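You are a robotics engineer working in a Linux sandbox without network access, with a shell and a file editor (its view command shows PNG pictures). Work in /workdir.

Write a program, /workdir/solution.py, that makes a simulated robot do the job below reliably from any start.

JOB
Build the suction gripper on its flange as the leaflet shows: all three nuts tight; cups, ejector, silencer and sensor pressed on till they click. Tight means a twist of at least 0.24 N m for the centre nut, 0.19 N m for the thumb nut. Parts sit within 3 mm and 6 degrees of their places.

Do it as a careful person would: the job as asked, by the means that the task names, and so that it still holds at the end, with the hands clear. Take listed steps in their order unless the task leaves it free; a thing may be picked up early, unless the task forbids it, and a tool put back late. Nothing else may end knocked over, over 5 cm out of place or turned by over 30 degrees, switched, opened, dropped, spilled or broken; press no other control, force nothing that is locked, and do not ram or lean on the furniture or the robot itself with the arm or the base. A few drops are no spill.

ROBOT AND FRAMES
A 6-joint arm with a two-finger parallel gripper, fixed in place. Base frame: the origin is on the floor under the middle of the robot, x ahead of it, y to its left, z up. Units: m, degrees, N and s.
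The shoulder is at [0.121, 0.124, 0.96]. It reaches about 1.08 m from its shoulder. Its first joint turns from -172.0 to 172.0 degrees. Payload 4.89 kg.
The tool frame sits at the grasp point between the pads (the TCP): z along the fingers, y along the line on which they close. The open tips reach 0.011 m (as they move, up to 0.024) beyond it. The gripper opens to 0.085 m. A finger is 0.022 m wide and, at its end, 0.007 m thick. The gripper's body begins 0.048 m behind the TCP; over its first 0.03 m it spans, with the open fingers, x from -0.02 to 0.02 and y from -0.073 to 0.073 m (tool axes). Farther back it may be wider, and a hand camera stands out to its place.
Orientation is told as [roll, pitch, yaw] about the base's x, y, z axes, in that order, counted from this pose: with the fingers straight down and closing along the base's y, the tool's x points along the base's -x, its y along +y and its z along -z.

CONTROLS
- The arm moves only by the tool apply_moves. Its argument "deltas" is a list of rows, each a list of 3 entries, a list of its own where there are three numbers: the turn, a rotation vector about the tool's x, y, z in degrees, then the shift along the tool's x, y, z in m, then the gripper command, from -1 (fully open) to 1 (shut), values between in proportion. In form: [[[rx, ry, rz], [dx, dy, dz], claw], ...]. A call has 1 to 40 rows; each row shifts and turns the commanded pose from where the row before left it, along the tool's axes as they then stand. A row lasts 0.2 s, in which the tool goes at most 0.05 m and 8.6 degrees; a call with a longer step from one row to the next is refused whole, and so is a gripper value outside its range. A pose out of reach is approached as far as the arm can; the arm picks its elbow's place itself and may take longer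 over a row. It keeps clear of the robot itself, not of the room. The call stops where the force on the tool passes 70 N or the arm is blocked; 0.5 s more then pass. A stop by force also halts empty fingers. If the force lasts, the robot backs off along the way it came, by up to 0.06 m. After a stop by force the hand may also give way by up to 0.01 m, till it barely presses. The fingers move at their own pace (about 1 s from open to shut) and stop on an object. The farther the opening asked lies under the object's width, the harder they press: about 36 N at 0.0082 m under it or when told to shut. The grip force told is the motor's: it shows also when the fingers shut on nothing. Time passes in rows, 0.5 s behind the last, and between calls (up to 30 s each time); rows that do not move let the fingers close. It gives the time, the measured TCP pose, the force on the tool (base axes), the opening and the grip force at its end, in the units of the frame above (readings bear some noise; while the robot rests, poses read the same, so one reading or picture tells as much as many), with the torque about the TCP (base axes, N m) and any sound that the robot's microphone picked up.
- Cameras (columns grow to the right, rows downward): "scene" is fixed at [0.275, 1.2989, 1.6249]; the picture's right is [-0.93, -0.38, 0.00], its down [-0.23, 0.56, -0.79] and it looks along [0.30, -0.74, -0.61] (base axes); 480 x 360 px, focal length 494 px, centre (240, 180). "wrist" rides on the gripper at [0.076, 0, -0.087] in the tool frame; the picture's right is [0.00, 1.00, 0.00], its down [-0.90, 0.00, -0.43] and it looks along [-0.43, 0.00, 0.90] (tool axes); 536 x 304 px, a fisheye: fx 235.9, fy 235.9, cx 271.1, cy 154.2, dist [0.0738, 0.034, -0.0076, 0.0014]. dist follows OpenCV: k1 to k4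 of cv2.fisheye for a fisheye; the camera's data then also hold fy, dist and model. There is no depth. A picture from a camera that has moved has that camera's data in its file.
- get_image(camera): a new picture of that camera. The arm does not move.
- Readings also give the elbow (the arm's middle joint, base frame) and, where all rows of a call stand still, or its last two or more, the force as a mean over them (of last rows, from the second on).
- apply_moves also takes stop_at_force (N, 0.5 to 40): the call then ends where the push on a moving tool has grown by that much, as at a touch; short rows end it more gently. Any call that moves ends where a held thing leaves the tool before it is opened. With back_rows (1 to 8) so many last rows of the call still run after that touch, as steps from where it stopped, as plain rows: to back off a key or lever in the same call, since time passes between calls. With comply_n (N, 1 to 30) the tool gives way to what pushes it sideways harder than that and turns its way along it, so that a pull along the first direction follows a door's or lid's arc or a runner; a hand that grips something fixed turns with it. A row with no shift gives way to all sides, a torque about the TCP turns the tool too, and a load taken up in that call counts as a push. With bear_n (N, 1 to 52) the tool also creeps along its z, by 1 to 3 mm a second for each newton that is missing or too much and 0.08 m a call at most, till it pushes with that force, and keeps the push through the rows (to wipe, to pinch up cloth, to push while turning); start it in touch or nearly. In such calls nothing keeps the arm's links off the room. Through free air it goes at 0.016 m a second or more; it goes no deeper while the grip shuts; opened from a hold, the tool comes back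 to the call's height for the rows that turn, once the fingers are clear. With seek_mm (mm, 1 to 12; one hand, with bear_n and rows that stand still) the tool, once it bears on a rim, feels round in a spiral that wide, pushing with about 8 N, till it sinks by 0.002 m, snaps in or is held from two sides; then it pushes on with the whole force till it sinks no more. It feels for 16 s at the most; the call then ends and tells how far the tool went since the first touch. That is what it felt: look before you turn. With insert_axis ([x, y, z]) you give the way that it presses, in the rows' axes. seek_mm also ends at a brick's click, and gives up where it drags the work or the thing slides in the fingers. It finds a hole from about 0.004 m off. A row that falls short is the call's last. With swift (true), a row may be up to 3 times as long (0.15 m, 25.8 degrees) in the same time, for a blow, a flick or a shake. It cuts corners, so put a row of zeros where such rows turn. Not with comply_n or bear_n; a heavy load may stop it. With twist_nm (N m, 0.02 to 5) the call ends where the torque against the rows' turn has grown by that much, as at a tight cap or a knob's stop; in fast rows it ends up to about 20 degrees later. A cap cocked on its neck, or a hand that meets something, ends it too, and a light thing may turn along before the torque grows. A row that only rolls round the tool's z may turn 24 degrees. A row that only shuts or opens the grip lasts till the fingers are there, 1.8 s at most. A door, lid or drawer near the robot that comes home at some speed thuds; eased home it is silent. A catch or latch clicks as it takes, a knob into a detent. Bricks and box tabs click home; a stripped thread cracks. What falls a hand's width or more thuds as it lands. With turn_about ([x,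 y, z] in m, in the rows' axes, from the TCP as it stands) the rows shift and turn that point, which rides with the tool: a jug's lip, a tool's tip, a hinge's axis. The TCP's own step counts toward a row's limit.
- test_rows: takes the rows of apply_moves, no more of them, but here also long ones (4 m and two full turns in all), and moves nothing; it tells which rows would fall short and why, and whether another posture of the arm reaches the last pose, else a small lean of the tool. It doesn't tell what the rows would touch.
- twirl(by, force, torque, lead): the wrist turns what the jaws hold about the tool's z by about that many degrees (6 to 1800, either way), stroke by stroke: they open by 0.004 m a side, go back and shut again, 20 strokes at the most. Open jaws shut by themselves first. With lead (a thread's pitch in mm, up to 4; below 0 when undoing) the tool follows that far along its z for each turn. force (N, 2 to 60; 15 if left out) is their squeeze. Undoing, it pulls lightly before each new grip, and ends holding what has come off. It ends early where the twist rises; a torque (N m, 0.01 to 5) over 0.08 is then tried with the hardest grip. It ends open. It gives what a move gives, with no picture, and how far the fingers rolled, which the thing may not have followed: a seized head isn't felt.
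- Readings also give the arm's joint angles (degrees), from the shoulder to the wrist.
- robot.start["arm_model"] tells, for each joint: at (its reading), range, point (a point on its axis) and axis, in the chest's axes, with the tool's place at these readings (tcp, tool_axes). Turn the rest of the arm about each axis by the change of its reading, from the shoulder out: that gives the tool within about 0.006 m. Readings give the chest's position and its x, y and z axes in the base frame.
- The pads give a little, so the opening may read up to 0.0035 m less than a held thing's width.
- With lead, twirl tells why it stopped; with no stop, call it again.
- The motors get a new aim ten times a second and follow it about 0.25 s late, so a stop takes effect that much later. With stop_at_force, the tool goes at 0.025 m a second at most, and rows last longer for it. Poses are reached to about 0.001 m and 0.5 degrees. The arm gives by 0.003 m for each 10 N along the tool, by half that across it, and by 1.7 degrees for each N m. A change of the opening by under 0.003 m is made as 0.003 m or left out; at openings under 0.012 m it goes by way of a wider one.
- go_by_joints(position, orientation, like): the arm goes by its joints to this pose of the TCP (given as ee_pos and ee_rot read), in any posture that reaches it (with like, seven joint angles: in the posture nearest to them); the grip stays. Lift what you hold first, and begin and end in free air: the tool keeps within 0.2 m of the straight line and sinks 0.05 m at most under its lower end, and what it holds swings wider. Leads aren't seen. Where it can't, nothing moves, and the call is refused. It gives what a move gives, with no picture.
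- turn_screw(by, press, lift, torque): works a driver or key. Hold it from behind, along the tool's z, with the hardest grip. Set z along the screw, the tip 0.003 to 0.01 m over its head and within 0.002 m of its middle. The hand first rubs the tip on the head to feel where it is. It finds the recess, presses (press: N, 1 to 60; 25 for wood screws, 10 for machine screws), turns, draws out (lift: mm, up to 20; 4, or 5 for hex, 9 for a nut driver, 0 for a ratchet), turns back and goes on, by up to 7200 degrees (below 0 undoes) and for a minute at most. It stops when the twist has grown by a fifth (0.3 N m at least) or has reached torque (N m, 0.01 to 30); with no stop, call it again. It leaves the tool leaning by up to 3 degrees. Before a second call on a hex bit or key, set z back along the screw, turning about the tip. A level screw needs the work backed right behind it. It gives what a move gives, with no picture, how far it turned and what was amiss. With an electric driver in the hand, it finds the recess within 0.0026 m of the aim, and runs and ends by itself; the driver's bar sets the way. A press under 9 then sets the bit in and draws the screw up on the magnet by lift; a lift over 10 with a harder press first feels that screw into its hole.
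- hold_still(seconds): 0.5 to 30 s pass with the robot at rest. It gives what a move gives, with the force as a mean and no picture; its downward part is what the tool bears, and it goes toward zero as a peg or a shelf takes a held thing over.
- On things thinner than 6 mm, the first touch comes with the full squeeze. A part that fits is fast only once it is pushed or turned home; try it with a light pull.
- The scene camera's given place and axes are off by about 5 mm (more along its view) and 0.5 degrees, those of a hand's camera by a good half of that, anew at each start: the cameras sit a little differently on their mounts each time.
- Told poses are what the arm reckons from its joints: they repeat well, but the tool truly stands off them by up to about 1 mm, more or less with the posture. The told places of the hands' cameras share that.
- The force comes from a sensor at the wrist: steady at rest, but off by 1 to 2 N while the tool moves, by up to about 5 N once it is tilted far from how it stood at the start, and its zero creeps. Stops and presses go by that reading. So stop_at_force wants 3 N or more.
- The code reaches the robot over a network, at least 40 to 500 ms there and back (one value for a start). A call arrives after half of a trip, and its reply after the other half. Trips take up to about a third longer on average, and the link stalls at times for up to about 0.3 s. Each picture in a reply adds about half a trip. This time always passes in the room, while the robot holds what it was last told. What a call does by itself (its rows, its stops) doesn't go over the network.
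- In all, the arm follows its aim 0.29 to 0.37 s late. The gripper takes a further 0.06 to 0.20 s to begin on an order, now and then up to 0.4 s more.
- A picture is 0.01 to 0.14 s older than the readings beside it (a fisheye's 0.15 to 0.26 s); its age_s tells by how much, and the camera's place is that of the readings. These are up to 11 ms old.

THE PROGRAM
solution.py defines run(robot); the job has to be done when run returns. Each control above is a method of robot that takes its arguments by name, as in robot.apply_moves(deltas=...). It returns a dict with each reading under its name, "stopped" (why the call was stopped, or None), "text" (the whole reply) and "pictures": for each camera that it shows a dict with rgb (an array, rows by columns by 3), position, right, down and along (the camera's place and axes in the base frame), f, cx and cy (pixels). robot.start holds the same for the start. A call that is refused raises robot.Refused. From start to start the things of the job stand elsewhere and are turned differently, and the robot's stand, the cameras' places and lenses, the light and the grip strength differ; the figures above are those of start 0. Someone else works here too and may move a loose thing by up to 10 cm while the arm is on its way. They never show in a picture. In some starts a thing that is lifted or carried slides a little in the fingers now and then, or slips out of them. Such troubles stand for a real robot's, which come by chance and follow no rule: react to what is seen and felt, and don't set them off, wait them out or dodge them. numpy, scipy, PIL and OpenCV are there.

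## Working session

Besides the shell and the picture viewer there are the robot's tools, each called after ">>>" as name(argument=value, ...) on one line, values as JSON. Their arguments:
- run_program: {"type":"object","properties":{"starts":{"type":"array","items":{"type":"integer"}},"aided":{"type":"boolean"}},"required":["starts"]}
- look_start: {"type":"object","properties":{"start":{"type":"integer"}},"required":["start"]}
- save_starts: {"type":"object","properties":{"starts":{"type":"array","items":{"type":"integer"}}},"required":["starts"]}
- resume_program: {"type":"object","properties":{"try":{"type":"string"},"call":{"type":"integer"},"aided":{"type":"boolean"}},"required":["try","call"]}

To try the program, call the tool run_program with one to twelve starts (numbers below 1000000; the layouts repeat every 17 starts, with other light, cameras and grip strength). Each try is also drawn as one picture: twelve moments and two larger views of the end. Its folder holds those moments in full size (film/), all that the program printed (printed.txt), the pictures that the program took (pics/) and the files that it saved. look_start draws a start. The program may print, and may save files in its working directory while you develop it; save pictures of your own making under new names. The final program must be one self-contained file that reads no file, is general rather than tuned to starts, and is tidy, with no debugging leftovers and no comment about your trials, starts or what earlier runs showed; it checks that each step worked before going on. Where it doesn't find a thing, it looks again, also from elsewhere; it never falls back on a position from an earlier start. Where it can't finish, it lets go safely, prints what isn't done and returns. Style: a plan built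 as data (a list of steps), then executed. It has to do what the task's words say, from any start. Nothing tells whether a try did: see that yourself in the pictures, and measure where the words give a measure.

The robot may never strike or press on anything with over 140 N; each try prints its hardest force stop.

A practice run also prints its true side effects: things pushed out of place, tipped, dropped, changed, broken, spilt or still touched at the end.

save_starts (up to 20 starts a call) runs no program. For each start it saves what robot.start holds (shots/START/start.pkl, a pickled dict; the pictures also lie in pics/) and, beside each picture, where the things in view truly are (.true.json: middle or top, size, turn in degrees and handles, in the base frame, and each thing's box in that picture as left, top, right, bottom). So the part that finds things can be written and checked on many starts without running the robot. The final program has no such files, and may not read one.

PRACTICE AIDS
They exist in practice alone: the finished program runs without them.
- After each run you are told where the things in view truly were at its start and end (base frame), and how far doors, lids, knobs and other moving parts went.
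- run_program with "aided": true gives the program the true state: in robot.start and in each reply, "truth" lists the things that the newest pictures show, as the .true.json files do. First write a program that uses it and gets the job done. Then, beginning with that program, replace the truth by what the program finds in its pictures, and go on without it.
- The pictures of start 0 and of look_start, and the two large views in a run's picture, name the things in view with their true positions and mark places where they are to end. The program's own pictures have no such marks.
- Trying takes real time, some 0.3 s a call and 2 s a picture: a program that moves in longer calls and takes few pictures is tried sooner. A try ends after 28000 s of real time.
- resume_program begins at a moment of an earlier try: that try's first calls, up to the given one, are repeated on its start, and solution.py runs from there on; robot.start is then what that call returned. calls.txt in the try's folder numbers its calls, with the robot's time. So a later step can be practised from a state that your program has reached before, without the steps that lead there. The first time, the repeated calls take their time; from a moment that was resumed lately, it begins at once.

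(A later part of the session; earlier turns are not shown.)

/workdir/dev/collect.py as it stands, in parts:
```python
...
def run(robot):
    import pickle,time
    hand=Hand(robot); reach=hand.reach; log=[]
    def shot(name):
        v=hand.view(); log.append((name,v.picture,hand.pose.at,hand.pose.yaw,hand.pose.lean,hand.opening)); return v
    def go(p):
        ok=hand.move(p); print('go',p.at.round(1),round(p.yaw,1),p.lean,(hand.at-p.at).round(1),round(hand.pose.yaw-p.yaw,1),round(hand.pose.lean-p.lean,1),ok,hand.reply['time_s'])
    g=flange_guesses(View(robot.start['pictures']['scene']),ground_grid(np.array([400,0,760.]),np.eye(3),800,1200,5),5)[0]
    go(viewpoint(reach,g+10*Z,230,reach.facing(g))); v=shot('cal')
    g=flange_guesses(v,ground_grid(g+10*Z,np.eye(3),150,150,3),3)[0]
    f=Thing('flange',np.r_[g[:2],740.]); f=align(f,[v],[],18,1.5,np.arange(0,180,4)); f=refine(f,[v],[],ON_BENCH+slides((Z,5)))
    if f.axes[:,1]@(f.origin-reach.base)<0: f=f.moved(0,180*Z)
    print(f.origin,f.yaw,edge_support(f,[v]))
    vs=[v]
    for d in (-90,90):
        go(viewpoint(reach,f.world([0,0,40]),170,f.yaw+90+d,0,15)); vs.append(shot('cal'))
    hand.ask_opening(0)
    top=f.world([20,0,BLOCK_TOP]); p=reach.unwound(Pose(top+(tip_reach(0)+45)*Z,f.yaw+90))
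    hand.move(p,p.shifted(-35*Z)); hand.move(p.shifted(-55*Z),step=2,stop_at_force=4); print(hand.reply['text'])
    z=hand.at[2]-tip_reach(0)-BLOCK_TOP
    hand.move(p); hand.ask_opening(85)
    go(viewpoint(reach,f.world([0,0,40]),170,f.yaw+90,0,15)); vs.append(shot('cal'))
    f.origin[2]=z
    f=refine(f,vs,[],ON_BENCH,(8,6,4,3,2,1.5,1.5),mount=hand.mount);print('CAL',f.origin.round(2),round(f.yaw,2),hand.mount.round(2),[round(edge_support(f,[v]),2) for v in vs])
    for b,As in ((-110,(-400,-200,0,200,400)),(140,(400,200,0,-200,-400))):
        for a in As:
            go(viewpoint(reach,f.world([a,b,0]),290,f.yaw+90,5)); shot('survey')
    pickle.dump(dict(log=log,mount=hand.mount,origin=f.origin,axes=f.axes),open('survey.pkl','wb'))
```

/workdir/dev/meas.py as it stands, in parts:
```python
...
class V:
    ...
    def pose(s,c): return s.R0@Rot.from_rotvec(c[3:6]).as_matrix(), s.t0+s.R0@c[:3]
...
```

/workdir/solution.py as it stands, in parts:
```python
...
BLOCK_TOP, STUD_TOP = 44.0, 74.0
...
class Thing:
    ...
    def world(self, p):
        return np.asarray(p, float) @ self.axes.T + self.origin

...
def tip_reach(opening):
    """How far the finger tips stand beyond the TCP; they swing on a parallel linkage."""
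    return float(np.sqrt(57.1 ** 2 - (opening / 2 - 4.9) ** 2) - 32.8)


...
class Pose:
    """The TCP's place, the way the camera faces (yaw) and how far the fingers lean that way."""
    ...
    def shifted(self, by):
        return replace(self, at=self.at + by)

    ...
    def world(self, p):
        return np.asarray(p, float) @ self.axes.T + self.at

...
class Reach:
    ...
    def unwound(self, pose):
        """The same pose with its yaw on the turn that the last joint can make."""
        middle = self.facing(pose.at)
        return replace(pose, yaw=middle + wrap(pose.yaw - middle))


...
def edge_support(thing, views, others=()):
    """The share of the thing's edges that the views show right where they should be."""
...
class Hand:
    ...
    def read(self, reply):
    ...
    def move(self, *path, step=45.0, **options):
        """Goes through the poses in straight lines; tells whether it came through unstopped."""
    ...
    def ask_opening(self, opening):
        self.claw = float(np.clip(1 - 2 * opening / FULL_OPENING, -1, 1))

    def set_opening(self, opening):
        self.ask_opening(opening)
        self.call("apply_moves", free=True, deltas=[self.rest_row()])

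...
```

>>> run_program(starts=[0,4,5])

```text
start 0: the program ran to its end; ended at 53 s after 31 calls; force stops 0; side effects: none; picture: runs/005_start0/film.png
truly, at the start (base frame, m): dowel pin middle [0.7, 0.181, 0.754], turned 147.0 degrees; dowel pin middle [0.865, -0.019, 0.754], turned 108.0 degrees; gripper beam middle [0.83, 0.388, 0.757], turned -71.0 degrees; cross arm middle [0.794, 0.658, 0.762], turned -95.0 degrees; spacer sleeve middle [0.636, 0.681, 0.752], turned -73.0 degrees; spacer sleeve middle [0.705, 0.558, 0.752], turned 95.0 degrees; cross arm middle [0.609, 0.462, 0.762], turned 13.0 degrees; spacer sleeve middle [0.52, 0.364, 0.752], turned -28.0 degrees; spacer sleeve middle [0.945, 0.51, 0.752], turned -142.0 degrees; centre nut middle [0.531, 0.548, 0.751], turned -157.0 degrees; thumb nut middle [0.686, 0.459, 0.748], turned -33.0 degrees; suction cup middle [0.674, -0.073, 0.753], turned 176.0 degrees; suction cup middle [0.638, 0.0, 0.753], turned 65.0 degrees; thumb nut middle [0.805, 0.553, 0.748], turned -9.0 degrees; suction cup middle [0.592, 0.357, 0.753], turned -13.0 degrees; suction cup middle [0.558, 0.303, 0.753], turned -173.0 degrees
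truly, at the end (base frame, m): gripper beam middle [0.83, 0.388, 0.757], turned -71.0 degrees; cross arm middle [0.794, 0.658, 0.762], turned -95.0 degrees; spacer sleeve middle [0.636, 0.681, 0.752], turned -73.0 degrees; spacer sleeve middle [0.705, 0.558, 0.752], turned 95.0 degrees; cross arm middle [0.609, 0.462, 0.762], turned 13.0 degrees; spacer sleeve middle [0.52, 0.364, 0.752], turned -28.0 degrees; spacer sleeve middle [0.945, 0.51, 0.752], turned -142.0 degrees; centre nut middle [0.531, 0.548, 0.751], turned -157.0 degrees; thumb nut middle [0.686, 0.459, 0.748], turned -33.0 degrees; suction cup middle [0.674, -0.073, 0.753], turned 176.0 degrees; suction cup middle [0.638, 0.0, 0.753], turned 65.0 degrees; thumb nut middle [0.805, 0.553, 0.748], turned -9.0 degrees; suction cup middle [0.592, 0.357, 0.753], turned -13.0 degrees; suction cup middle [0.558, 0.303, 0.753], turned -173.0 degrees; vacuum ejector middle [0.644, 0.062, 0.757], turned 135.0 degrees; silencer middle [0.623, -0.097, 0.752], turned 149.0 degrees
go [692.4 284.4 899.1] 13.1 0.0 [-0.2  0.  -0. ] -0.1 -0.3 True 2.9
[682.61945891 287.69936748 740.57878582] -90.30282887602276 0.7224349212711638
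go [682.5 255.7 857.8] -90.3 0 [0.1 0.3 0.2] 0.0 -0.1 True 7.8
go [682.8 319.7 857.8] 89.7 0 [-0.1  0.1  0.1] 0.0 0.0 True 14.1
time_s: 21.1
ee_pos: [0.6822, 0.2673, 0.808]
ee_rot: [0.3, -0.1, -0.2]
ft_force: [0.6, 0.6, 0.6]
ft_torque: [-0.1, 0.08, 0.01]
gripper_width: 0.0
gripper_force: 28.9
joint angles: [11.8, 37.5, 0.0, 91.6, 129.3, 89.8, 11.9]
elbow: [0.3119, 0.06, 1.2969]
joints allow a turn about the tool's z of: [160.0, -180.0]
chest position: [-0.0, 0.0001, 0.9598]
chest axes: [[1.0, 0.0, 0.0], [0.0, 1.0, 0.0], [0.0, 0.0, 1.0]]
stopped in row 8: the force on the tool changed by as much as was asked; the commanded pose now lies on the row's line, as far along as the tool got
go [714.6 287.5 857.8] -0.3 0 [ 0.2  0.5 -0.2] 0.1 -0.0 True 24.3
CAL [684.99 286.24 739.91] -90.22 [-2.05  2.3   1.89  0.15  0.04 -0.06] [np.float64(0.71), np.float64(0.71), np.float64(0.61), np.float64(0.75)]
go [537.3 686.8 922.7] -0.2 5 [ 0.   0.2 -1. ] 0.2 0.0 True 28.0
go [536.5 486.8 922.7] -0.2 5 [ 0.4 -0.1  0. ] 0.2 0.0 True 30.5
go [535.7 286.8 922.7] -0.2 5 [-0.2  0.7 -0.5] -0.3 0.0 True 33.1
go [534.9  86.8 922.7] -0.2 5 [-0.9 -0.1  0.2] -0.3 0.0 True 35.7
go [ 534.2 -113.2  922.7] -0.2 5 [-0.7 -0.   0.9] -0.3 0.0 True 38.2
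go [ 784.2 -114.2  922.7] -0.2 5 [-0.1  1.1 -0.1] 0.1 -0.1 True 40.8
go [784.9  85.8 922.7] -0.2 5 [-0.8  0.2 -0.2] 0.0 -0.1 True 43.6
go [785.7 285.8 922.7] -0.2 5 [ 0.3  0.2 -1.5] 0.0 -0.1 True 46.1
go [786.5 485.8 922.7] -0.2 5 [ 0.9 -1.   1.2] 0.0 0.0 True 49.6
go [756.2 637.6 906.3] 34.3 20 [-0.4  0.6  0.1] -0.0 0.2 True 52.2

start 4: the program ran to its end; ended at 44 s after 31 calls; force stops 1, the hardest at 70 N; side effects: none; picture: runs/005_start4/film.png
truly, at the start (base frame, m): dowel pin middle [0.575, 0.506, 0.754], turned -118.0 degrees; gripper beam middle [0.759, 0.414, 0.757], turned -72.0 degrees; cross arm middle [0.758, 0.77, 0.762], turned -132.0 degrees; spacer sleeve middle [0.445, 0.479, 0.752], turned -1.0 degrees; spacer sleeve middle [0.47, 0.366, 0.752], turned -146.0 degrees; cross arm middle [0.715, 0.619, 0.762], turned 134.0 degrees; spacer sleeve middle [0.519, 0.593, 0.752], turned -89.0 degrees; spacer sleeve middle [0.563, 0.643, 0.752], turned 44.0 degrees; centre nut middle [0.553, 0.703, 0.751], turned -148.0 degrees; thumb nut middle [0.466, 0.689, 0.748], turned -105.0 degrees; suction cup middle [0.562, 0.089, 0.753], turned -159.0 degrees; suction cup middle [0.646, 0.186, 0.753], turned -82.0 degrees; thumb nut middle [0.627, 0.473, 0.748], turned -131.0 degrees; suction cup middle [0.662, 0.286, 0.753], turned -117.0 degrees; suction cup middle [0.479, 0.006, 0.753], turned -88.0 degrees; vacuum ejector middle [0.488, 0.294, 0.757], turned -37.0 degrees
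truly, at the end (base frame, m): dowel pin middle [0.575, 0.506, 0.754], turned -118.0 degrees; gripper beam middle [0.759, 0.414, 0.757], turned -72.0 degrees; cross arm middle [0.758, 0.77, 0.762], turned -132.0 degrees; spacer sleeve middle [0.445, 0.479, 0.752], turned -1.0 degrees; spacer sleeve middle [0.47, 0.366, 0.752], turned -146.0 degrees; cross arm middle [0.715, 0.619, 0.762], turned 134.0 degrees; spacer sleeve middle [0.519, 0.593, 0.752], turned -89.0 degrees; spacer sleeve middle [0.563, 0.643, 0.752], turned 44.0 degrees; centre nut middle [0.553, 0.703, 0.751], turned -148.0 degrees; thumb nut middle [0.466, 0.689, 0.748], turned -105.0 degrees; suction cup middle [0.562, 0.089, 0.753], turned -159.0 degrees; suction cup middle [0.646, 0.186, 0.753], turned -82.0 degrees; thumb nut middle [0.627, 0.473, 0.748], turned -131.0 degrees; suction cup middle [0.662, 0.286, 0.753], turned -117.0 degrees; suction cup middle [0.479, 0.006, 0.753], turned -88.0 degrees; vacuum ejector middle [0.488, 0.294, 0.757], turned -37.0 degrees
go [582.6 383.9 899.1] 24.4 0.0 [-0.5  0.6 -0.6] -0.1 -0.1 True 1.8
[589.0523282  390.53834612 734.00781057] -90.3096536390896 0.6028318940462255
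go [588.9 358.5 851.2] -90.3 0 [-0.7 -0.  -0.5] 0.0 0.0 True 6.5
go [589.2 422.5 851.2] 89.7 0 [-0.7 -0.4 -0.4] 0.2 -0.0 True 12.2
time_s: 17.4
ee_pos: [0.5891, 0.3697, 0.8295]
ee_rot: [-0.1, -0.2, -0.2]
ft_force: [0.1, -1.5, -0.7]
ft_torque: [-0.11, 0.01, 0.0]
gripper_width: 0.0
gripper_force: 0.0
joint angles: [23.0, 32.3, 0.0, 96.9, 129.4, 90.2, 23.2]
elbow: [0.2659, 0.0951, 1.319]
joints allow a turn about the tool's z of: [150.0, -190.0]
chest position: [-0.0, -0.0, 0.9601]
chest axes: [[1.0, 0.0, 0.0], [0.0, 1.0, 0.0001], [0.0, -0.0001, 1.0]]
stops so far: 1, the hardest at 70 N
stopped in row 3: the force on the tool changed by as much as was asked; the commanded pose now lies on the row's line, as far along as the tool got
go [621.1 390.4 851.2] -0.3 0 [-0.5  0.8 -0. ] 0.1 -0.3 True 19.8
CAL [590.76 391.74 761.41] -90.54 [ 1.16  3.12 -6.2  -0.27 -0.43  0.09] [np.float64(0.22), np.float64(0.19), np.float64(0.24), np.float64(0.22)]
go [445.3 793.1 944.2] -0.5 5 [1.7 0.5 0.4] 0.1 -0.3 True 23.8
go [443.4 593.1 944.2] -0.5 5 [-1.3  0.4  0.5] -0.3 0.1 True 26.6
go [441.5 393.2 944.2] -0.5 5 [-0.9 -0.3  0.1] -0.3 0.2 True 28.5
go [439.6 193.2 944.2] -0.5 5 [-0.8  0.4  0.2] -0.2 0.3 True 30.3
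go [437.7  -6.8 944.2] -0.5 5 [-0.3  0.7  0.1] 0.3 0.0 True 32.2
go [687.7  -9.2 944.2] -0.5 5 [ 1.  -0.1 -0.3] 0.2 -0.1 True 34.5
go [689.6 190.8 944.2] -0.5 5 [ 0.2 -1.6 -0.4] 0.2 0.0 True 37.2
go [691.5 390.8 944.2] -0.5 5 [0.5 0.6 0.2] -0.3 -0.2 True 39.1
go [693.4 590.8 944.2] -0.5 5 [0.7 0.  0.4] -0.2 -0.2 True 41.1
go [671.3 733.2 927.8] 42.1 20 [ 0.3 -0.4  0.3] -0.1 0.1 True 43.4

start 5: the program ran to its end; ended at 41 s after 31 calls; force stops 0; side effects: none; picture: runs/005_start5/film.png
truly, at the start (base frame, m): dowel pin middle [0.196, -0.675, 0.754], turned -53.0 degrees; dowel pin middle [0.304, -0.485, 0.754], turned -7.0 degrees; gripper beam middle [0.57, -0.631, 0.757], turned -134.0 degrees; cross arm middle [0.603, -0.184, 0.762], turned -25.0 degrees; spacer sleeve middle [0.416, -0.431, 0.752], turned -65.0 degrees; spacer sleeve middle [0.697, -0.151, 0.752], turned -116.0 degrees; cross arm middle [0.675, -0.453, 0.762], turned 49.0 degrees; spacer sleeve middle [0.571, -0.371, 0.752], turned 171.0 degrees; spacer sleeve middle [0.864, -0.304, 0.752], turned -17.0 degrees; centre nut middle [0.64, -0.264, 0.751], turned 142.0 degrees; thumb nut middle [0.402, -0.379, 0.748], turned 76.0 degrees; suction cup middle [0.38, -0.601, 0.753], turned -52.0 degrees; suction cup middle [0.44, -0.789, 0.753], turned -177.0 degrees; thumb nut middle [0.738, -0.433, 0.748], turned -10.0 degrees; suction cup middle [0.259, -0.783, 0.753], turned -130.0 degrees; suction cup middle [0.257, -0.573, 0.753], turned -42.0 degrees
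truly, at the end (base frame, m): gripper beam middle [0.57, -0.631, 0.757], turned -134.0 degrees; cross arm middle [0.603, -0.184, 0.762], turned -25.0 degrees; spacer sleeve middle [0.416, -0.431, 0.752], turned -65.0 degrees; spacer sleeve middle [0.697, -0.151, 0.752], turned -116.0 degrees; cross arm middle [0.675, -0.453, 0.762], turned 49.0 degrees; spacer sleeve middle [0.571, -0.371, 0.752], turned 171.0 degrees; spacer sleeve middle [0.864, -0.304, 0.752], turned -17.0 degrees; centre nut middle [0.64, -0.264, 0.751], turned 142.0 degrees; thumb nut middle [0.402, -0.379, 0.748], turned 76.0 degrees; suction cup middle [0.38, -0.601, 0.753], turned -52.0 degrees; suction cup middle [0.44, -0.789, 0.753], turned -177.0 degrees; thumb nut middle [0.738, -0.433, 0.748], turned -10.0 degrees; suction cup middle [0.259, -0.783, 0.753], turned -130.0 degrees; suction cup middle [0.257, -0.573, 0.753], turned -42.0 degrees; vacuum ejector middle [0.326, -0.528, 0.757], turned -91.0 degrees; silencer middle [0.349, -0.698, 0.752], turned 135.0 degrees
go [ 463.8 -492.6  899.1] -62.8 0.0 [ 0.4  0.2 -0.9] -0.1 -0.1 True 2.5
[ 473.92797562 -495.93856992  741.07969528] -135.52323040109192 0.7157884130103599
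go [ 451.1 -518.4  858.3] -135.5 0 [ 0.1 -0.3 -0.8] 0.2 -0.2 True 6.1
go [ 496.8 -473.5  858.3] 44.5 0 [ 0.2 -0.2 -0.5] 0.0 -0.3 True 11.8
time_s: 17.8
ee_pos: [0.4593, -0.5096, 0.8081]
ee_rot: [0.0, 0.1, -45.5]
ft_force: [0.1, 0.1, 0.3]
ft_torque: [0.0, 0.04, 0.02]
gripper_width: 0.0
gripper_force: 21.3
joint angles: [-63.8, 34.5, 0.0, 97.1, 131.4, 90.1, -18.3]
elbow: [0.172, -0.213, 1.3098]
joints allow a turn about the tool's z of: [190.0, -150.0]
chest position: [-0.0, -0.0003, 0.9602]
chest axes: [[1.0, 0.0, 0.0], [0.0, 1.0, 0.0], [0.0, 0.0, 1.0]]
stopped in row 8: the force on the tool changed by as much as was asked; the commanded pose now lies on the row's line, as far along as the tool got
go [ 496.3 -518.8  858.3] -45.5 0 [ 0.4  0.4 -0.2] 0.0 -0.0 True 19.8
CAL [ 473.97 -495.73  740.01] -135.87 [ 2.4   0.27  1.56  0.21 -0.53  0.37] [np.float64(0.72), np.float64(0.71), np.float64(0.68), np.float64(0.78)]
go [ 657.1 -110.1  922.8] -45.9 5 [-0.4  0.1  0.7] -0.0 0.1 True 23.0
go [ 513.6 -249.3  922.8] -45.9 5 [ 0.  -0.4  0.1] -0.0 0.1 True 25.1
go [ 370.  -388.6  922.8] -45.9 5 [-0.5  0.2 -0.6] -0.0 0.0 True 27.1
go [ 226.5 -527.9  922.8] -45.9 5 [-1.  -0.6 -0.1] -0.0 0.0 True 29.1
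go [  82.9 -667.1  922.8] -45.9 5 [-0.4  0.3  0.3] -0.0 0.2 True 31.2
go [ 257.  -846.6  922.8] -45.9 5 [-0.1  0.6 -0.2] -0.1 0.1 True 33.4
go [ 400.6 -707.3  922.8] -45.9 5 [-0.2 -0.   0.1] -0.1 0.1 True 35.2
go [ 544.1 -568.   922.8] -45.9 5 [ 0.6 -0.2 -0.1] -0.1 -0.1 True 37.1
go [ 687.7 -428.8  922.8] -45.9 5 [-0.2 -0.6  0.7] -0.1 -0.1 True 39.0
go [ 831.2 -289.5  922.8] -45.9 5 [-0.3  0.2  0.4] -0.1 -0.1 True 40.9
```

```bash
cd /workdir; ls -l --time-style=full-iso runs/*/survey.pkl; grep -h CAL runs/*/printed.txt
```

```text
-rw-r--r-- 1 agent agent 6851751 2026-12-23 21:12:56.493629283 +0000 runs/005_start0/survey.pkl
-rw-r--r-- 1 agent agent 6851751 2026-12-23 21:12:51.800412146 +0000 runs/005_start4/survey.pkl
-rw-r--r-- 1 agent agent 6851751 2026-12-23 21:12:51.279330172 +0000 runs/005_start5/survey.pkl
CAL [684.99 286.24 739.91] -90.22 [-2.05  2.3   1.89  0.15  0.04 -0.06] [np.float64(0.71), np.float64(0.71), np.float64(0.61), np.float64(0.75)]
CAL [590.76 391.74 761.41] -90.54 [ 1.16  3.12 -6.2  -0.27 -0.43  0.09] [np.float64(0.22), np.float64(0.19), np.float64(0.24), np.float64(0.22)]
CAL [ 473.97 -495.73  740.01] -135.87 [ 2.4   0.27  1.56  0.21 -0.53  0.37] [np.float64(0.72), np.float64(0.71), np.float64(0.68), np.float64(0.78)]
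```

```bash
cd /workdir/dev; python3 - <<'E'
s=open('collect.py').read()
a=s.index("    hand.ask_opening(0)"); b=s.index("    hand.move(p); hand.ask")
s=s[:a]+'''    p=reach.unwound(Pose(f.world([0,0,STUD_TOP])+(tip_reach(0)+16)*Z,f.yaw+90))
    hand.move(hand.pose.shifted(20*Z)); hand.set_opening(0)
    hand.move(p); hand.move(p.shifted(-32*Z),step=2,stop_at_force=4)
    z=hand.at[2]-tip_reach(0)-STUD_TOP
'''+s[b:]
s=s.replace("ok=hand.move(p); print('go'","ok=hand.move(p)\n        if not ok or np.linalg.norm(hand.at-p.at)>3: print('go'")
s=s.replace("print(f.origin,f.yaw,edge_support(f,[v]))","").replace("[round(edge_support(f,[v]),2) for v in vs]","np.round([edge_support(f,[v]) for v in vs],2)")
open('collect.py','w').write(s)
E
cat p[0-9]_*.py collect.py > ../solution.py
```

```text
(no output)
```

>>> run_program(starts=[4,6,9,10,11,12,13,15])

```text
start 4: the program ran to its end; ended at 46 s after 33 calls; force stops 0; side effects: none; picture: runs/006_start4/film.png
truly, at the start (base frame, m): dowel pin middle [0.575, 0.506, 0.754], turned -118.0 degrees; gripper beam middle [0.759, 0.414, 0.757], turned -72.0 degrees; cross arm middle [0.758, 0.77, 0.762], turned -132.0 degrees; spacer sleeve middle [0.445, 0.479, 0.752], turned -1.0 degrees; spacer sleeve middle [0.47, 0.366, 0.752], turned -146.0 degrees; cross arm middle [0.715, 0.619, 0.762], turned 134.0 degrees; spacer sleeve middle [0.519, 0.593, 0.752], turned -89.0 degrees; spacer sleeve middle [0.563, 0.643, 0.752], turned 44.0 degrees; centre nut middle [0.553, 0.703, 0.751], turned -148.0 degrees; thumb nut middle [0.466, 0.689, 0.748], turned -105.0 degrees; suction cup middle [0.562, 0.089, 0.753], turned -159.0 degrees; suction cup middle [0.646, 0.186, 0.753], turned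 -82.0 degrees; thumb nut middle [0.627, 0.473, 0.748], turned -131.0 degrees; suction cup middle [0.662, 0.286, 0.753], turned -117.0 degrees; suction cup middle [0.479, 0.006, 0.753], turned -88.0 degrees; vacuum ejector middle [0.488, 0.294, 0.757], turned -37.0 degrees
truly, at the end (base frame, m): dowel pin middle [0.575, 0.506, 0.754], turned -118.0 degrees; gripper beam middle [0.759, 0.414, 0.757], turned -72.0 degrees; cross arm middle [0.758, 0.77, 0.762], turned -132.0 degrees; spacer sleeve middle [0.445, 0.479, 0.752], turned -1.0 degrees; spacer sleeve middle [0.47, 0.366, 0.752], turned -146.0 degrees; cross arm middle [0.715, 0.619, 0.762], turned 134.0 degrees; spacer sleeve middle [0.519, 0.593, 0.752], turned -89.0 degrees; spacer sleeve middle [0.563, 0.643, 0.752], turned 44.0 degrees; centre nut middle [0.553, 0.703, 0.751], turned -148.0 degrees; thumb nut middle [0.466, 0.689, 0.748], turned -105.0 degrees; suction cup middle [0.646, 0.186, 0.753], turned -82.0 degrees; thumb nut middle [0.627, 0.473, 0.748], turned -131.0 degrees; suction cup middle [0.662, 0.286, 0.753], turned -117.0 degrees; suction cup middle [0.479, 0.006, 0.753], turned -88.0 degrees; vacuum ejector middle [0.488, 0.294, 0.757], turned -37.0 degrees; silencer middle [0.569, 0.204, 0.752], turned -154.0 degrees
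CAL [585.96 386.26 739.41] -90.72 [-1.16  0.71 -5.64  0.5  -0.17  0.33] [0.6  0.69 0.56 0.7 ]

start 6: the program ran to its end; ended at 53 s after 33 calls; force stops 0; side effects: none; picture: runs/006_start6/film.png
truly, at the start (base frame, m): gripper beam middle [0.785, 0.326, 0.757], turned -86.0 degrees; cross arm middle [0.665, 0.519, 0.762], turned -12.0 degrees; spacer sleeve middle [0.632, 0.426, 0.752], turned -61.0 degrees; spacer sleeve middle [0.507, 0.346, 0.752], turned 82.0 degrees; cross arm middle [0.757, 0.6, 0.762], turned -15.0 degrees; spacer sleeve middle [0.515, 0.401, 0.752], turned -8.0 degrees; spacer sleeve middle [0.798, 0.723, 0.752], turned 147.0 degrees; centre nut middle [0.588, 0.712, 0.751], turned -129.0 degrees; thumb nut middle [0.577, 0.523, 0.748], turned -23.0 degrees; suction cup middle [0.516, 0.193, 0.753], turned -132.0 degrees; suction cup middle [0.586, 0.093, 0.753], turned -126.0 degrees; thumb nut middle [0.58, 0.446, 0.748], turned 94.0 degrees; suction cup middle [0.574, 0.025, 0.753], turned 139.0 degrees; suction cup middle [0.648, 0.028, 0.753], turned 30.0 degrees; vacuum ejector middle [0.854, 0.3, 0.757], turned 70.0 degrees; silencer middle [0.86, 0.168, 0.752], turned -105.0 degrees
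truly, at the end (base frame, m): gripper beam middle [0.785, 0.326, 0.757], turned -86.0 degrees; cross arm middle [0.665, 0.519, 0.762], turned -12.0 degrees; spacer sleeve middle [0.632, 0.426, 0.752], turned -61.0 degrees; spacer sleeve middle [0.507, 0.346, 0.752], turned 82.0 degrees; cross arm middle [0.757, 0.6, 0.762], turned -15.0 degrees; spacer sleeve middle [0.515, 0.401, 0.752], turned -8.0 degrees; spacer sleeve middle [0.798, 0.723, 0.752], turned 147.0 degrees; centre nut middle [0.588, 0.712, 0.751], turned -129.0 degrees; thumb nut middle [0.577, 0.523, 0.748], turned -23.0 degrees; suction cup middle [0.516, 0.193, 0.753], turned -132.0 degrees; suction cup middle [0.586, 0.093, 0.753], turned -126.0 degrees; thumb nut middle [0.58, 0.446, 0.748], turned 94.0 degrees; part sensor middle [0.471, 0.257, 0.765], turned 84.0 degrees; blue tray middle [0.655, 0.9, 0.752], turned -90.0 degrees; tool flange middle [0.635, 0.335, 0.777], turned -90.0 degrees; leaflet middle [1.009, 0.374, 0.873], turned -88.0 degrees
CAL [636.28 334.61 739.91] -89.96 [0.39 0.05 0.02 0.03 0.35 0.09] [0.68 0.73 0.64 0.78]

start 9: the program ran to its end; ended at 45 s after 33 calls; force stops 0; side effects: none; picture: runs/006_start9/film.png
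truly, at the start (base frame, m): gripper beam middle [0.717, 0.479, 0.757], turned -92.0 degrees; cross arm middle [0.519, 0.664, 0.762], turned -13.0 degrees; spacer sleeve middle [0.451, 0.465, 0.752], turned -7.0 degrees; spacer sleeve middle [0.575, 0.532, 0.752], turned 20.0 degrees; cross arm middle [0.691, 0.705, 0.762], turned 55.0 degrees; spacer sleeve middle [0.486, 0.372, 0.752], turned 10.0 degrees; spacer sleeve middle [0.422, 0.582, 0.752], turned -155.0 degrees; centre nut middle [0.636, 0.504, 0.751], turned -31.0 degrees; thumb nut middle [0.433, 0.384, 0.748], turned 153.0 degrees; suction cup middle [0.651, 0.437, 0.753], turned -46.0 degrees; suction cup middle [0.429, 0.144, 0.753], turned 120.0 degrees; thumb nut middle [0.494, 0.486, 0.748], turned -96.0 degrees; suction cup middle [0.491, -0.045, 0.753], turned 142.0 degrees; suction cup middle [0.877, 0.14, 0.753], turned -9.0 degrees; vacuum ejector middle [0.712, 0.216, 0.757], turned -67.0 degrees; silencer middle [0.765, 0.145, 0.752], turned -126.0 degrees
truly, at the end (base frame, m): gripper beam middle [0.717, 0.479, 0.757], turned -92.0 degrees; cross arm middle [0.519, 0.664, 0.762], turned -13.0 degrees; spacer sleeve middle [0.451, 0.465, 0.752], turned -7.0 degrees; spacer sleeve middle [0.575, 0.532, 0.752], turned 20.0 degrees; cross arm middle [0.691, 0.705, 0.762], turned 55.0 degrees; spacer sleeve middle [0.486, 0.372, 0.752], turned 10.0 degrees; spacer sleeve middle [0.422, 0.582, 0.752], turned -155.0 degrees; centre nut middle [0.636, 0.504, 0.751], turned -31.0 degrees; thumb nut middle [0.433, 0.384, 0.748], turned 153.0 degrees; suction cup middle [0.651, 0.437, 0.753], turned -46.0 degrees; suction cup middle [0.429, 0.144, 0.753], turned 120.0 degrees; thumb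 nut middle [0.494, 0.486, 0.748], turned -96.0 degrees; suction cup middle [0.491, -0.045, 0.753], turned 142.0 degrees; suction cup middle [0.877, 0.14, 0.753], turned -9.0 degrees; vacuum ejector middle [0.712, 0.216, 0.757], turned -67.0 degrees; silencer middle [0.765, 0.145, 0.752], turned -126.0 degrees
CAL [585.62 333.89 740.01] -89.92 [-0.67  2.91 -2.17 -0.27 -0.05 -0.03] [0.67 0.71 0.6  0.77]

start 10: the program ran to its end; ended at 46 s after 33 calls; force stops 0; side effects: none; picture: runs/006_start10/film.png
truly, at the start (base frame, m): dowel pin middle [0.897, 0.084, 0.754], turned -179.0 degrees; dowel pin middle [0.589, 0.221, 0.754], turned 170.0 degrees; gripper beam middle [0.813, 0.291, 0.757], turned 85.0 degrees; cross arm middle [0.732, 0.452, 0.762], turned 96.0 degrees; spacer sleeve middle [0.576, 0.456, 0.752], turned 135.0 degrees; spacer sleeve middle [0.716, 0.543, 0.752], turned 17.0 degrees; cross arm middle [0.479, 0.586, 0.762], turned 170.0 degrees; spacer sleeve middle [0.696, 0.724, 0.752], turned 13.0 degrees; spacer sleeve middle [0.654, 0.551, 0.752], turned 21.0 degrees; centre nut middle [0.507, 0.464, 0.751], turned -86.0 degrees; thumb nut middle [0.619, 0.503, 0.748], turned -61.0 degrees; suction cup middle [0.675, 0.04, 0.753], turned 6.0 degrees; suction cup middle [0.477, 0.353, 0.753], turned 160.0 degrees; thumb nut middle [0.533, 0.375, 0.748], turned 26.0 degrees; suction cup middle [0.746, 0.255, 0.753], turned -144.0 degrees; suction cup middle [0.56, 0.002, 0.753], turned -118.0 degrees
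truly, at the end (base frame, m): gripper beam middle [0.813, 0.291, 0.757], turned 85.0 degrees; cross arm middle [0.732, 0.452, 0.762], turned 96.0 degrees; spacer sleeve middle [0.576, 0.456, 0.752], turned 135.0 degrees; spacer sleeve middle [0.716, 0.543, 0.752], turned 17.0 degrees; cross arm middle [0.479, 0.586, 0.762], turned 170.0 degrees; spacer sleeve middle [0.696, 0.724, 0.752], turned 13.0 degrees; spacer sleeve middle [0.654, 0.551, 0.752], turned 21.0 degrees; centre nut middle [0.507, 0.464, 0.751], turned -86.0 degrees; thumb nut middle [0.619, 0.503, 0.748], turned -61.0 degrees; suction cup middle [0.477, 0.353, 0.753], turned 160.0 degrees; thumb nut middle [0.533, 0.375, 0.748], turned 26.0 degrees; vacuum ejector middle [0.624, 0.425, 0.757], turned 27.0 degrees; blue tray middle [0.655, 0.9, 0.752], turned -90.0 degrees; tool flange middle [0.635, 0.335, 0.777], turned -90.0 degrees; leaflet middle [1.005, 0.383, 0.873], turned -94.0 degrees
CAL [635.03 335.93 739.71] -90.14 [-0.78  1.22 -5.19  0.3   0.32 -0.04] [0.7  0.75 0.65 0.79]

start 11: the program ran to its end; ended at 45 s after 33 calls; force stops 0; side effects: none; picture: runs/006_start11/film.png
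truly, at the start (base frame, m): dowel pin middle [0.639, 0.197, 0.754], turned 160.0 degrees; dowel pin middle [0.602, 0.012, 0.754], turned 107.0 degrees; gripper beam middle [0.69, 0.307, 0.757], turned -93.0 degrees; cross arm middle [0.566, 0.58, 0.762], turned -41.0 degrees; spacer sleeve middle [0.462, 0.618, 0.752], turned 169.0 degrees; spacer sleeve middle [0.571, 0.468, 0.752], turned -114.0 degrees; cross arm middle [0.808, 0.283, 0.762], turned 167.0 degrees; spacer sleeve middle [0.54, 0.388, 0.752], turned 99.0 degrees; spacer sleeve middle [0.603, 0.408, 0.752], turned -141.0 degrees; centre nut middle [0.594, 0.116, 0.751], turned -113.0 degrees; thumb nut middle [0.792, 0.605, 0.748], turned 72.0 degrees; suction cup middle [0.566, 0.186, 0.753], turned 127.0 degrees; suction cup middle [0.46, 0.231, 0.753], turned -39.0 degrees; thumb nut middle [0.46, 0.35, 0.748], turned -112.0 degrees; suction cup middle [0.466, 0.035, 0.753], turned -177.0 degrees; suction cup middle [0.489, 0.175, 0.753], turned -77.0 degrees
truly, at the end (base frame, m): dowel pin middle [0.639, 0.197, 0.754], turned 160.0 degrees; dowel pin middle [0.602, 0.012, 0.754], turned 107.0 degrees; gripper beam middle [0.69, 0.307, 0.757], turned -93.0 degrees; cross arm middle [0.566, 0.58, 0.762], turned -41.0 degrees; spacer sleeve middle [0.462, 0.618, 0.752], turned 169.0 degrees; spacer sleeve middle [0.571, 0.468, 0.752], turned -114.0 degrees; cross arm middle [0.808, 0.283, 0.762], turned 167.0 degrees; spacer sleeve middle [0.54, 0.388, 0.752], turned 99.0 degrees; spacer sleeve middle [0.603, 0.408, 0.752], turned -141.0 degrees; centre nut middle [0.594, 0.116, 0.751], turned -113.0 degrees; thumb nut middle [0.792, 0.605, 0.748], turned 72.0 degrees; suction cup middle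 [0.566, 0.186, 0.753], turned 127.0 degrees; suction cup middle [0.46, 0.231, 0.753], turned -39.0 degrees; thumb nut middle [0.46, 0.35, 0.748], turned -112.0 degrees; suction cup middle [0.466, 0.035, 0.753], turned -177.0 degrees; suction cup middle [0.489, 0.175, 0.753], turned -77.0 degrees
CAL [584.02 285.04 739.81] -88.84 [-3.77  1.2   7.5   0.24  0.92 -1.03] [0.61 0.69 0.64 0.77]

start 12: the program ran to its end; ended at 51 s after 33 calls; force stops 0; side effects: none; picture: runs/006_start12/film.png
truly, at the start (base frame, m): dowel pin middle [0.849, 0.06, 0.754], turned -129.0 degrees; dowel pin middle [0.725, 0.163, 0.754], turned -5.0 degrees; gripper beam middle [0.803, 0.254, 0.757], turned -91.0 degrees; cross arm middle [0.65, 0.476, 0.762], turned 180.0 degrees; spacer sleeve middle [0.64, 0.177, 0.752], turned -97.0 degrees; spacer sleeve middle [0.798, 0.437, 0.752], turned -32.0 degrees; cross arm middle [0.608, 0.619, 0.762], turned 51.0 degrees; spacer sleeve middle [0.753, 0.537, 0.752], turned 76.0 degrees; spacer sleeve middle [0.895, 0.538, 0.752], turned -128.0 degrees; centre nut middle [0.492, 0.566, 0.751], turned 31.0 degrees; thumb nut middle [0.71, 0.389, 0.748], turned 90.0 degrees; suction cup middle [0.509, 0.376, 0.753], turned 66.0 degrees; suction cup middle [0.696, 0.105, 0.753], turned 34.0 degrees; thumb nut middle [0.526, 0.445, 0.748], turned 29.0 degrees; suction cup middle [0.856, 0.149, 0.753], turned -168.0 degrees; suction cup middle [0.615, 0.096, 0.753], turned -147.0 degrees
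truly, at the end (base frame, m): dowel pin middle [0.849, 0.06, 0.754], turned -129.0 degrees; dowel pin middle [0.725, 0.163, 0.754], turned -5.0 degrees; gripper beam middle [0.803, 0.254, 0.757], turned -91.0 degrees; cross arm middle [0.65, 0.476, 0.762], turned 180.0 degrees; spacer sleeve middle [0.64, 0.177, 0.752], turned -97.0 degrees; spacer sleeve middle [0.798, 0.437, 0.752], turned -32.0 degrees; cross arm middle [0.608, 0.619, 0.762], turned 51.0 degrees; spacer sleeve middle [0.753, 0.537, 0.752], turned 76.0 degrees; spacer sleeve middle [0.895, 0.538, 0.752], turned -128.0 degrees; centre nut middle [0.492, 0.566, 0.751], turned 31.0 degrees; thumb nut middle [0.71, 0.389, 0.748], turned 90.0 degrees; suction cup middle [0.509, 0.376, 0.753], turned 66.0 degrees; suction cup middle [0.696, 0.105, 0.753], turned 34.0 degrees; thumb nut middle [0.526, 0.445, 0.748], turned 29.0 degrees; suction cup middle [0.856, 0.149, 0.753], turned -168.0 degrees; suction cup middle [0.615, 0.096, 0.753], turned -147.0 degrees
CAL [630.49 281.57 740.11] -89.39 [-3.7   1.99 -4.57  0.23  0.71 -0.61] [0.73 0.27 0.24 0.82]

start 13: the program ran to its end; ended at 48 s after 33 calls; force stops 0; side effects: none; picture: runs/006_start13/film.png
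truly, at the start (base frame, m): dowel pin middle [0.786, 0.195, 0.754], turned 32.0 degrees; dowel pin middle [0.568, -0.062, 0.754], turned 34.0 degrees; gripper beam middle [0.845, 0.216, 0.757], turned 84.0 degrees; cross arm middle [0.72, 0.492, 0.762], turned -105.0 degrees; spacer sleeve middle [0.652, 0.323, 0.752], turned 117.0 degrees; spacer sleeve middle [0.821, 0.392, 0.752], turned 79.0 degrees; cross arm middle [0.55, 0.402, 0.762], turned -85.0 degrees; spacer sleeve middle [0.595, 0.32, 0.752], turned 12.0 degrees; spacer sleeve middle [0.607, 0.494, 0.752], turned 10.0 degrees; centre nut middle [0.866, 0.573, 0.751], turned 86.0 degrees; thumb nut middle [0.682, 0.424, 0.748], turned -72.0 degrees; suction cup middle [0.892, 0.036, 0.753], turned -90.0 degrees; suction cup middle [0.693, 0.118, 0.753], turned -174.0 degrees; thumb nut middle [0.626, 0.055, 0.748], turned -90.0 degrees; suction cup middle [0.693, -0.054, 0.753], turned 131.0 degrees; suction cup middle [0.565, 0.053, 0.753], turned 39.0 degrees
truly, at the end (base frame, m): dowel pin middle [0.786, 0.195, 0.754], turned 32.0 degrees; dowel pin middle [0.568, -0.062, 0.754], turned 34.0 degrees; gripper beam middle [0.845, 0.216, 0.757], turned 84.0 degrees; cross arm middle [0.72, 0.492, 0.762], turned -105.0 degrees; spacer sleeve middle [0.652, 0.323, 0.752], turned 117.0 degrees; spacer sleeve middle [0.821, 0.392, 0.752], turned 79.0 degrees; cross arm middle [0.55, 0.402, 0.762], turned -85.0 degrees; spacer sleeve middle [0.595, 0.32, 0.752], turned 12.0 degrees; spacer sleeve middle [0.607, 0.494, 0.752], turned 10.0 degrees; centre nut middle [0.866, 0.573, 0.751], turned 86.0 degrees; thumb nut middle [0.682, 0.424, 0.748], turned -72.0 degrees; suction cup middle [0.892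, 0.036, 0.753], turned -90.0 degrees; suction cup middle [0.693, 0.118, 0.753], turned -174.0 degrees; thumb nut middle [0.626, 0.055, 0.748], turned -90.0 degrees; suction cup middle [0.693, -0.054, 0.753], turned 131.0 degrees; suction cup middle [0.565, 0.053, 0.753], turned 39.0 degrees
CAL [684.15 234.45 739.71] -90.15 [2.49 1.77 3.63 0.05 0.02 0.28] [0.79 0.75 0.7  0.84]

start 15: the program ran to its end; ended at 46 s after 33 calls; force stops 0; side effects: none; picture: runs/006_start15/film.png
truly, at the start (base frame, m): dowel pin middle [0.559, 0.036, 0.754], turned -115.0 degrees; dowel pin middle [0.548, -0.095, 0.754], turned 37.0 degrees; gripper beam middle [0.73, 0.278, 0.757], turned 93.0 degrees; cross arm middle [0.637, 0.578, 0.762], turned 156.0 degrees; spacer sleeve middle [0.524, 0.529, 0.752], turned -114.0 degrees; spacer sleeve middle [0.555, 0.482, 0.752], turned -21.0 degrees; cross arm middle [0.848, 0.609, 0.762], turned 122.0 degrees; spacer sleeve middle [0.603, 0.67, 0.752], turned 125.0 degrees; spacer sleeve middle [0.632, 0.37, 0.752], turned -127.0 degrees; centre nut middle [0.486, 0.409, 0.751], turned 120.0 degrees; thumb nut middle [0.685, 0.472, 0.748], turned 71.0 degrees; suction cup middle [0.477, 0.227, 0.753], turned -50.0 degrees; suction cup middle [0.902, -0.008, 0.753], turned -94.0 degrees; thumb nut middle [0.557, 0.372, 0.748], turned -66.0 degrees; suction cup middle [0.468, 0.077, 0.753], turned 88.0 degrees; suction cup middle [0.54, 0.106, 0.753], turned -33.0 degrees
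truly, at the end (base frame, m): gripper beam middle [0.73, 0.278, 0.757], turned 93.0 degrees; cross arm middle [0.637, 0.578, 0.762], turned 156.0 degrees; spacer sleeve middle [0.524, 0.529, 0.752], turned -114.0 degrees; spacer sleeve middle [0.555, 0.482, 0.752], turned -21.0 degrees; cross arm middle [0.848, 0.609, 0.762], turned 122.0 degrees; spacer sleeve middle [0.603, 0.67, 0.752], turned 125.0 degrees; spacer sleeve middle [0.632, 0.37, 0.752], turned -127.0 degrees; centre nut middle [0.486, 0.409, 0.751], turned 120.0 degrees; thumb nut middle [0.685, 0.472, 0.748], turned 71.0 degrees; suction cup middle [0.477, 0.227, 0.753], turned -50.0 degrees; suction cup middle [0.902, -0.008, 0.753], turned -94.0 degrees; thumb nut middle [0.557, 0.372, 0.748], turned -66.0 degrees; suction cup middle [0.468, 0.077, 0.753], turned 88.0 degrees; suction cup middle [0.54, 0.106, 0.753], turned -33.0 degrees; vacuum ejector middle [0.654, 0.132, 0.757], turned 47.0 degrees; silencer middle [0.824, 0.07, 0.752], turned -120.0 degrees
CAL [635.91 286.24 740.21] -89.92 [-3.45 -0.58  7.69  0.06 -0.07  0.02] [0.78 0.77 0.71 0.84]
```

```bash
cd /workdir; ls -l --time-style=full-iso runs/006*/survey.pkl | cut -c30-
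```

```text
751 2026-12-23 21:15:21.151336493 +0000 runs/006_start10/survey.pkl
751 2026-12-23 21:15:06.428219299 +0000 runs/006_start11/survey.pkl
751 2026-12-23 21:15:09.681519126 +0000 runs/006_start12/survey.pkl
751 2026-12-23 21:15:29.811401544 +0000 runs/006_start13/survey.pkl
751 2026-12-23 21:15:05.107982365 +0000 runs/006_start15/survey.pkl
751 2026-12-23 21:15:07.790121813 +0000 runs/006_start4/survey.pkl
751 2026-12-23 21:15:27.948213701 +0000 runs/006_start6/survey.pkl
751 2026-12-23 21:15:25.491631774 +0000 runs/006_start9/survey.pkl
```

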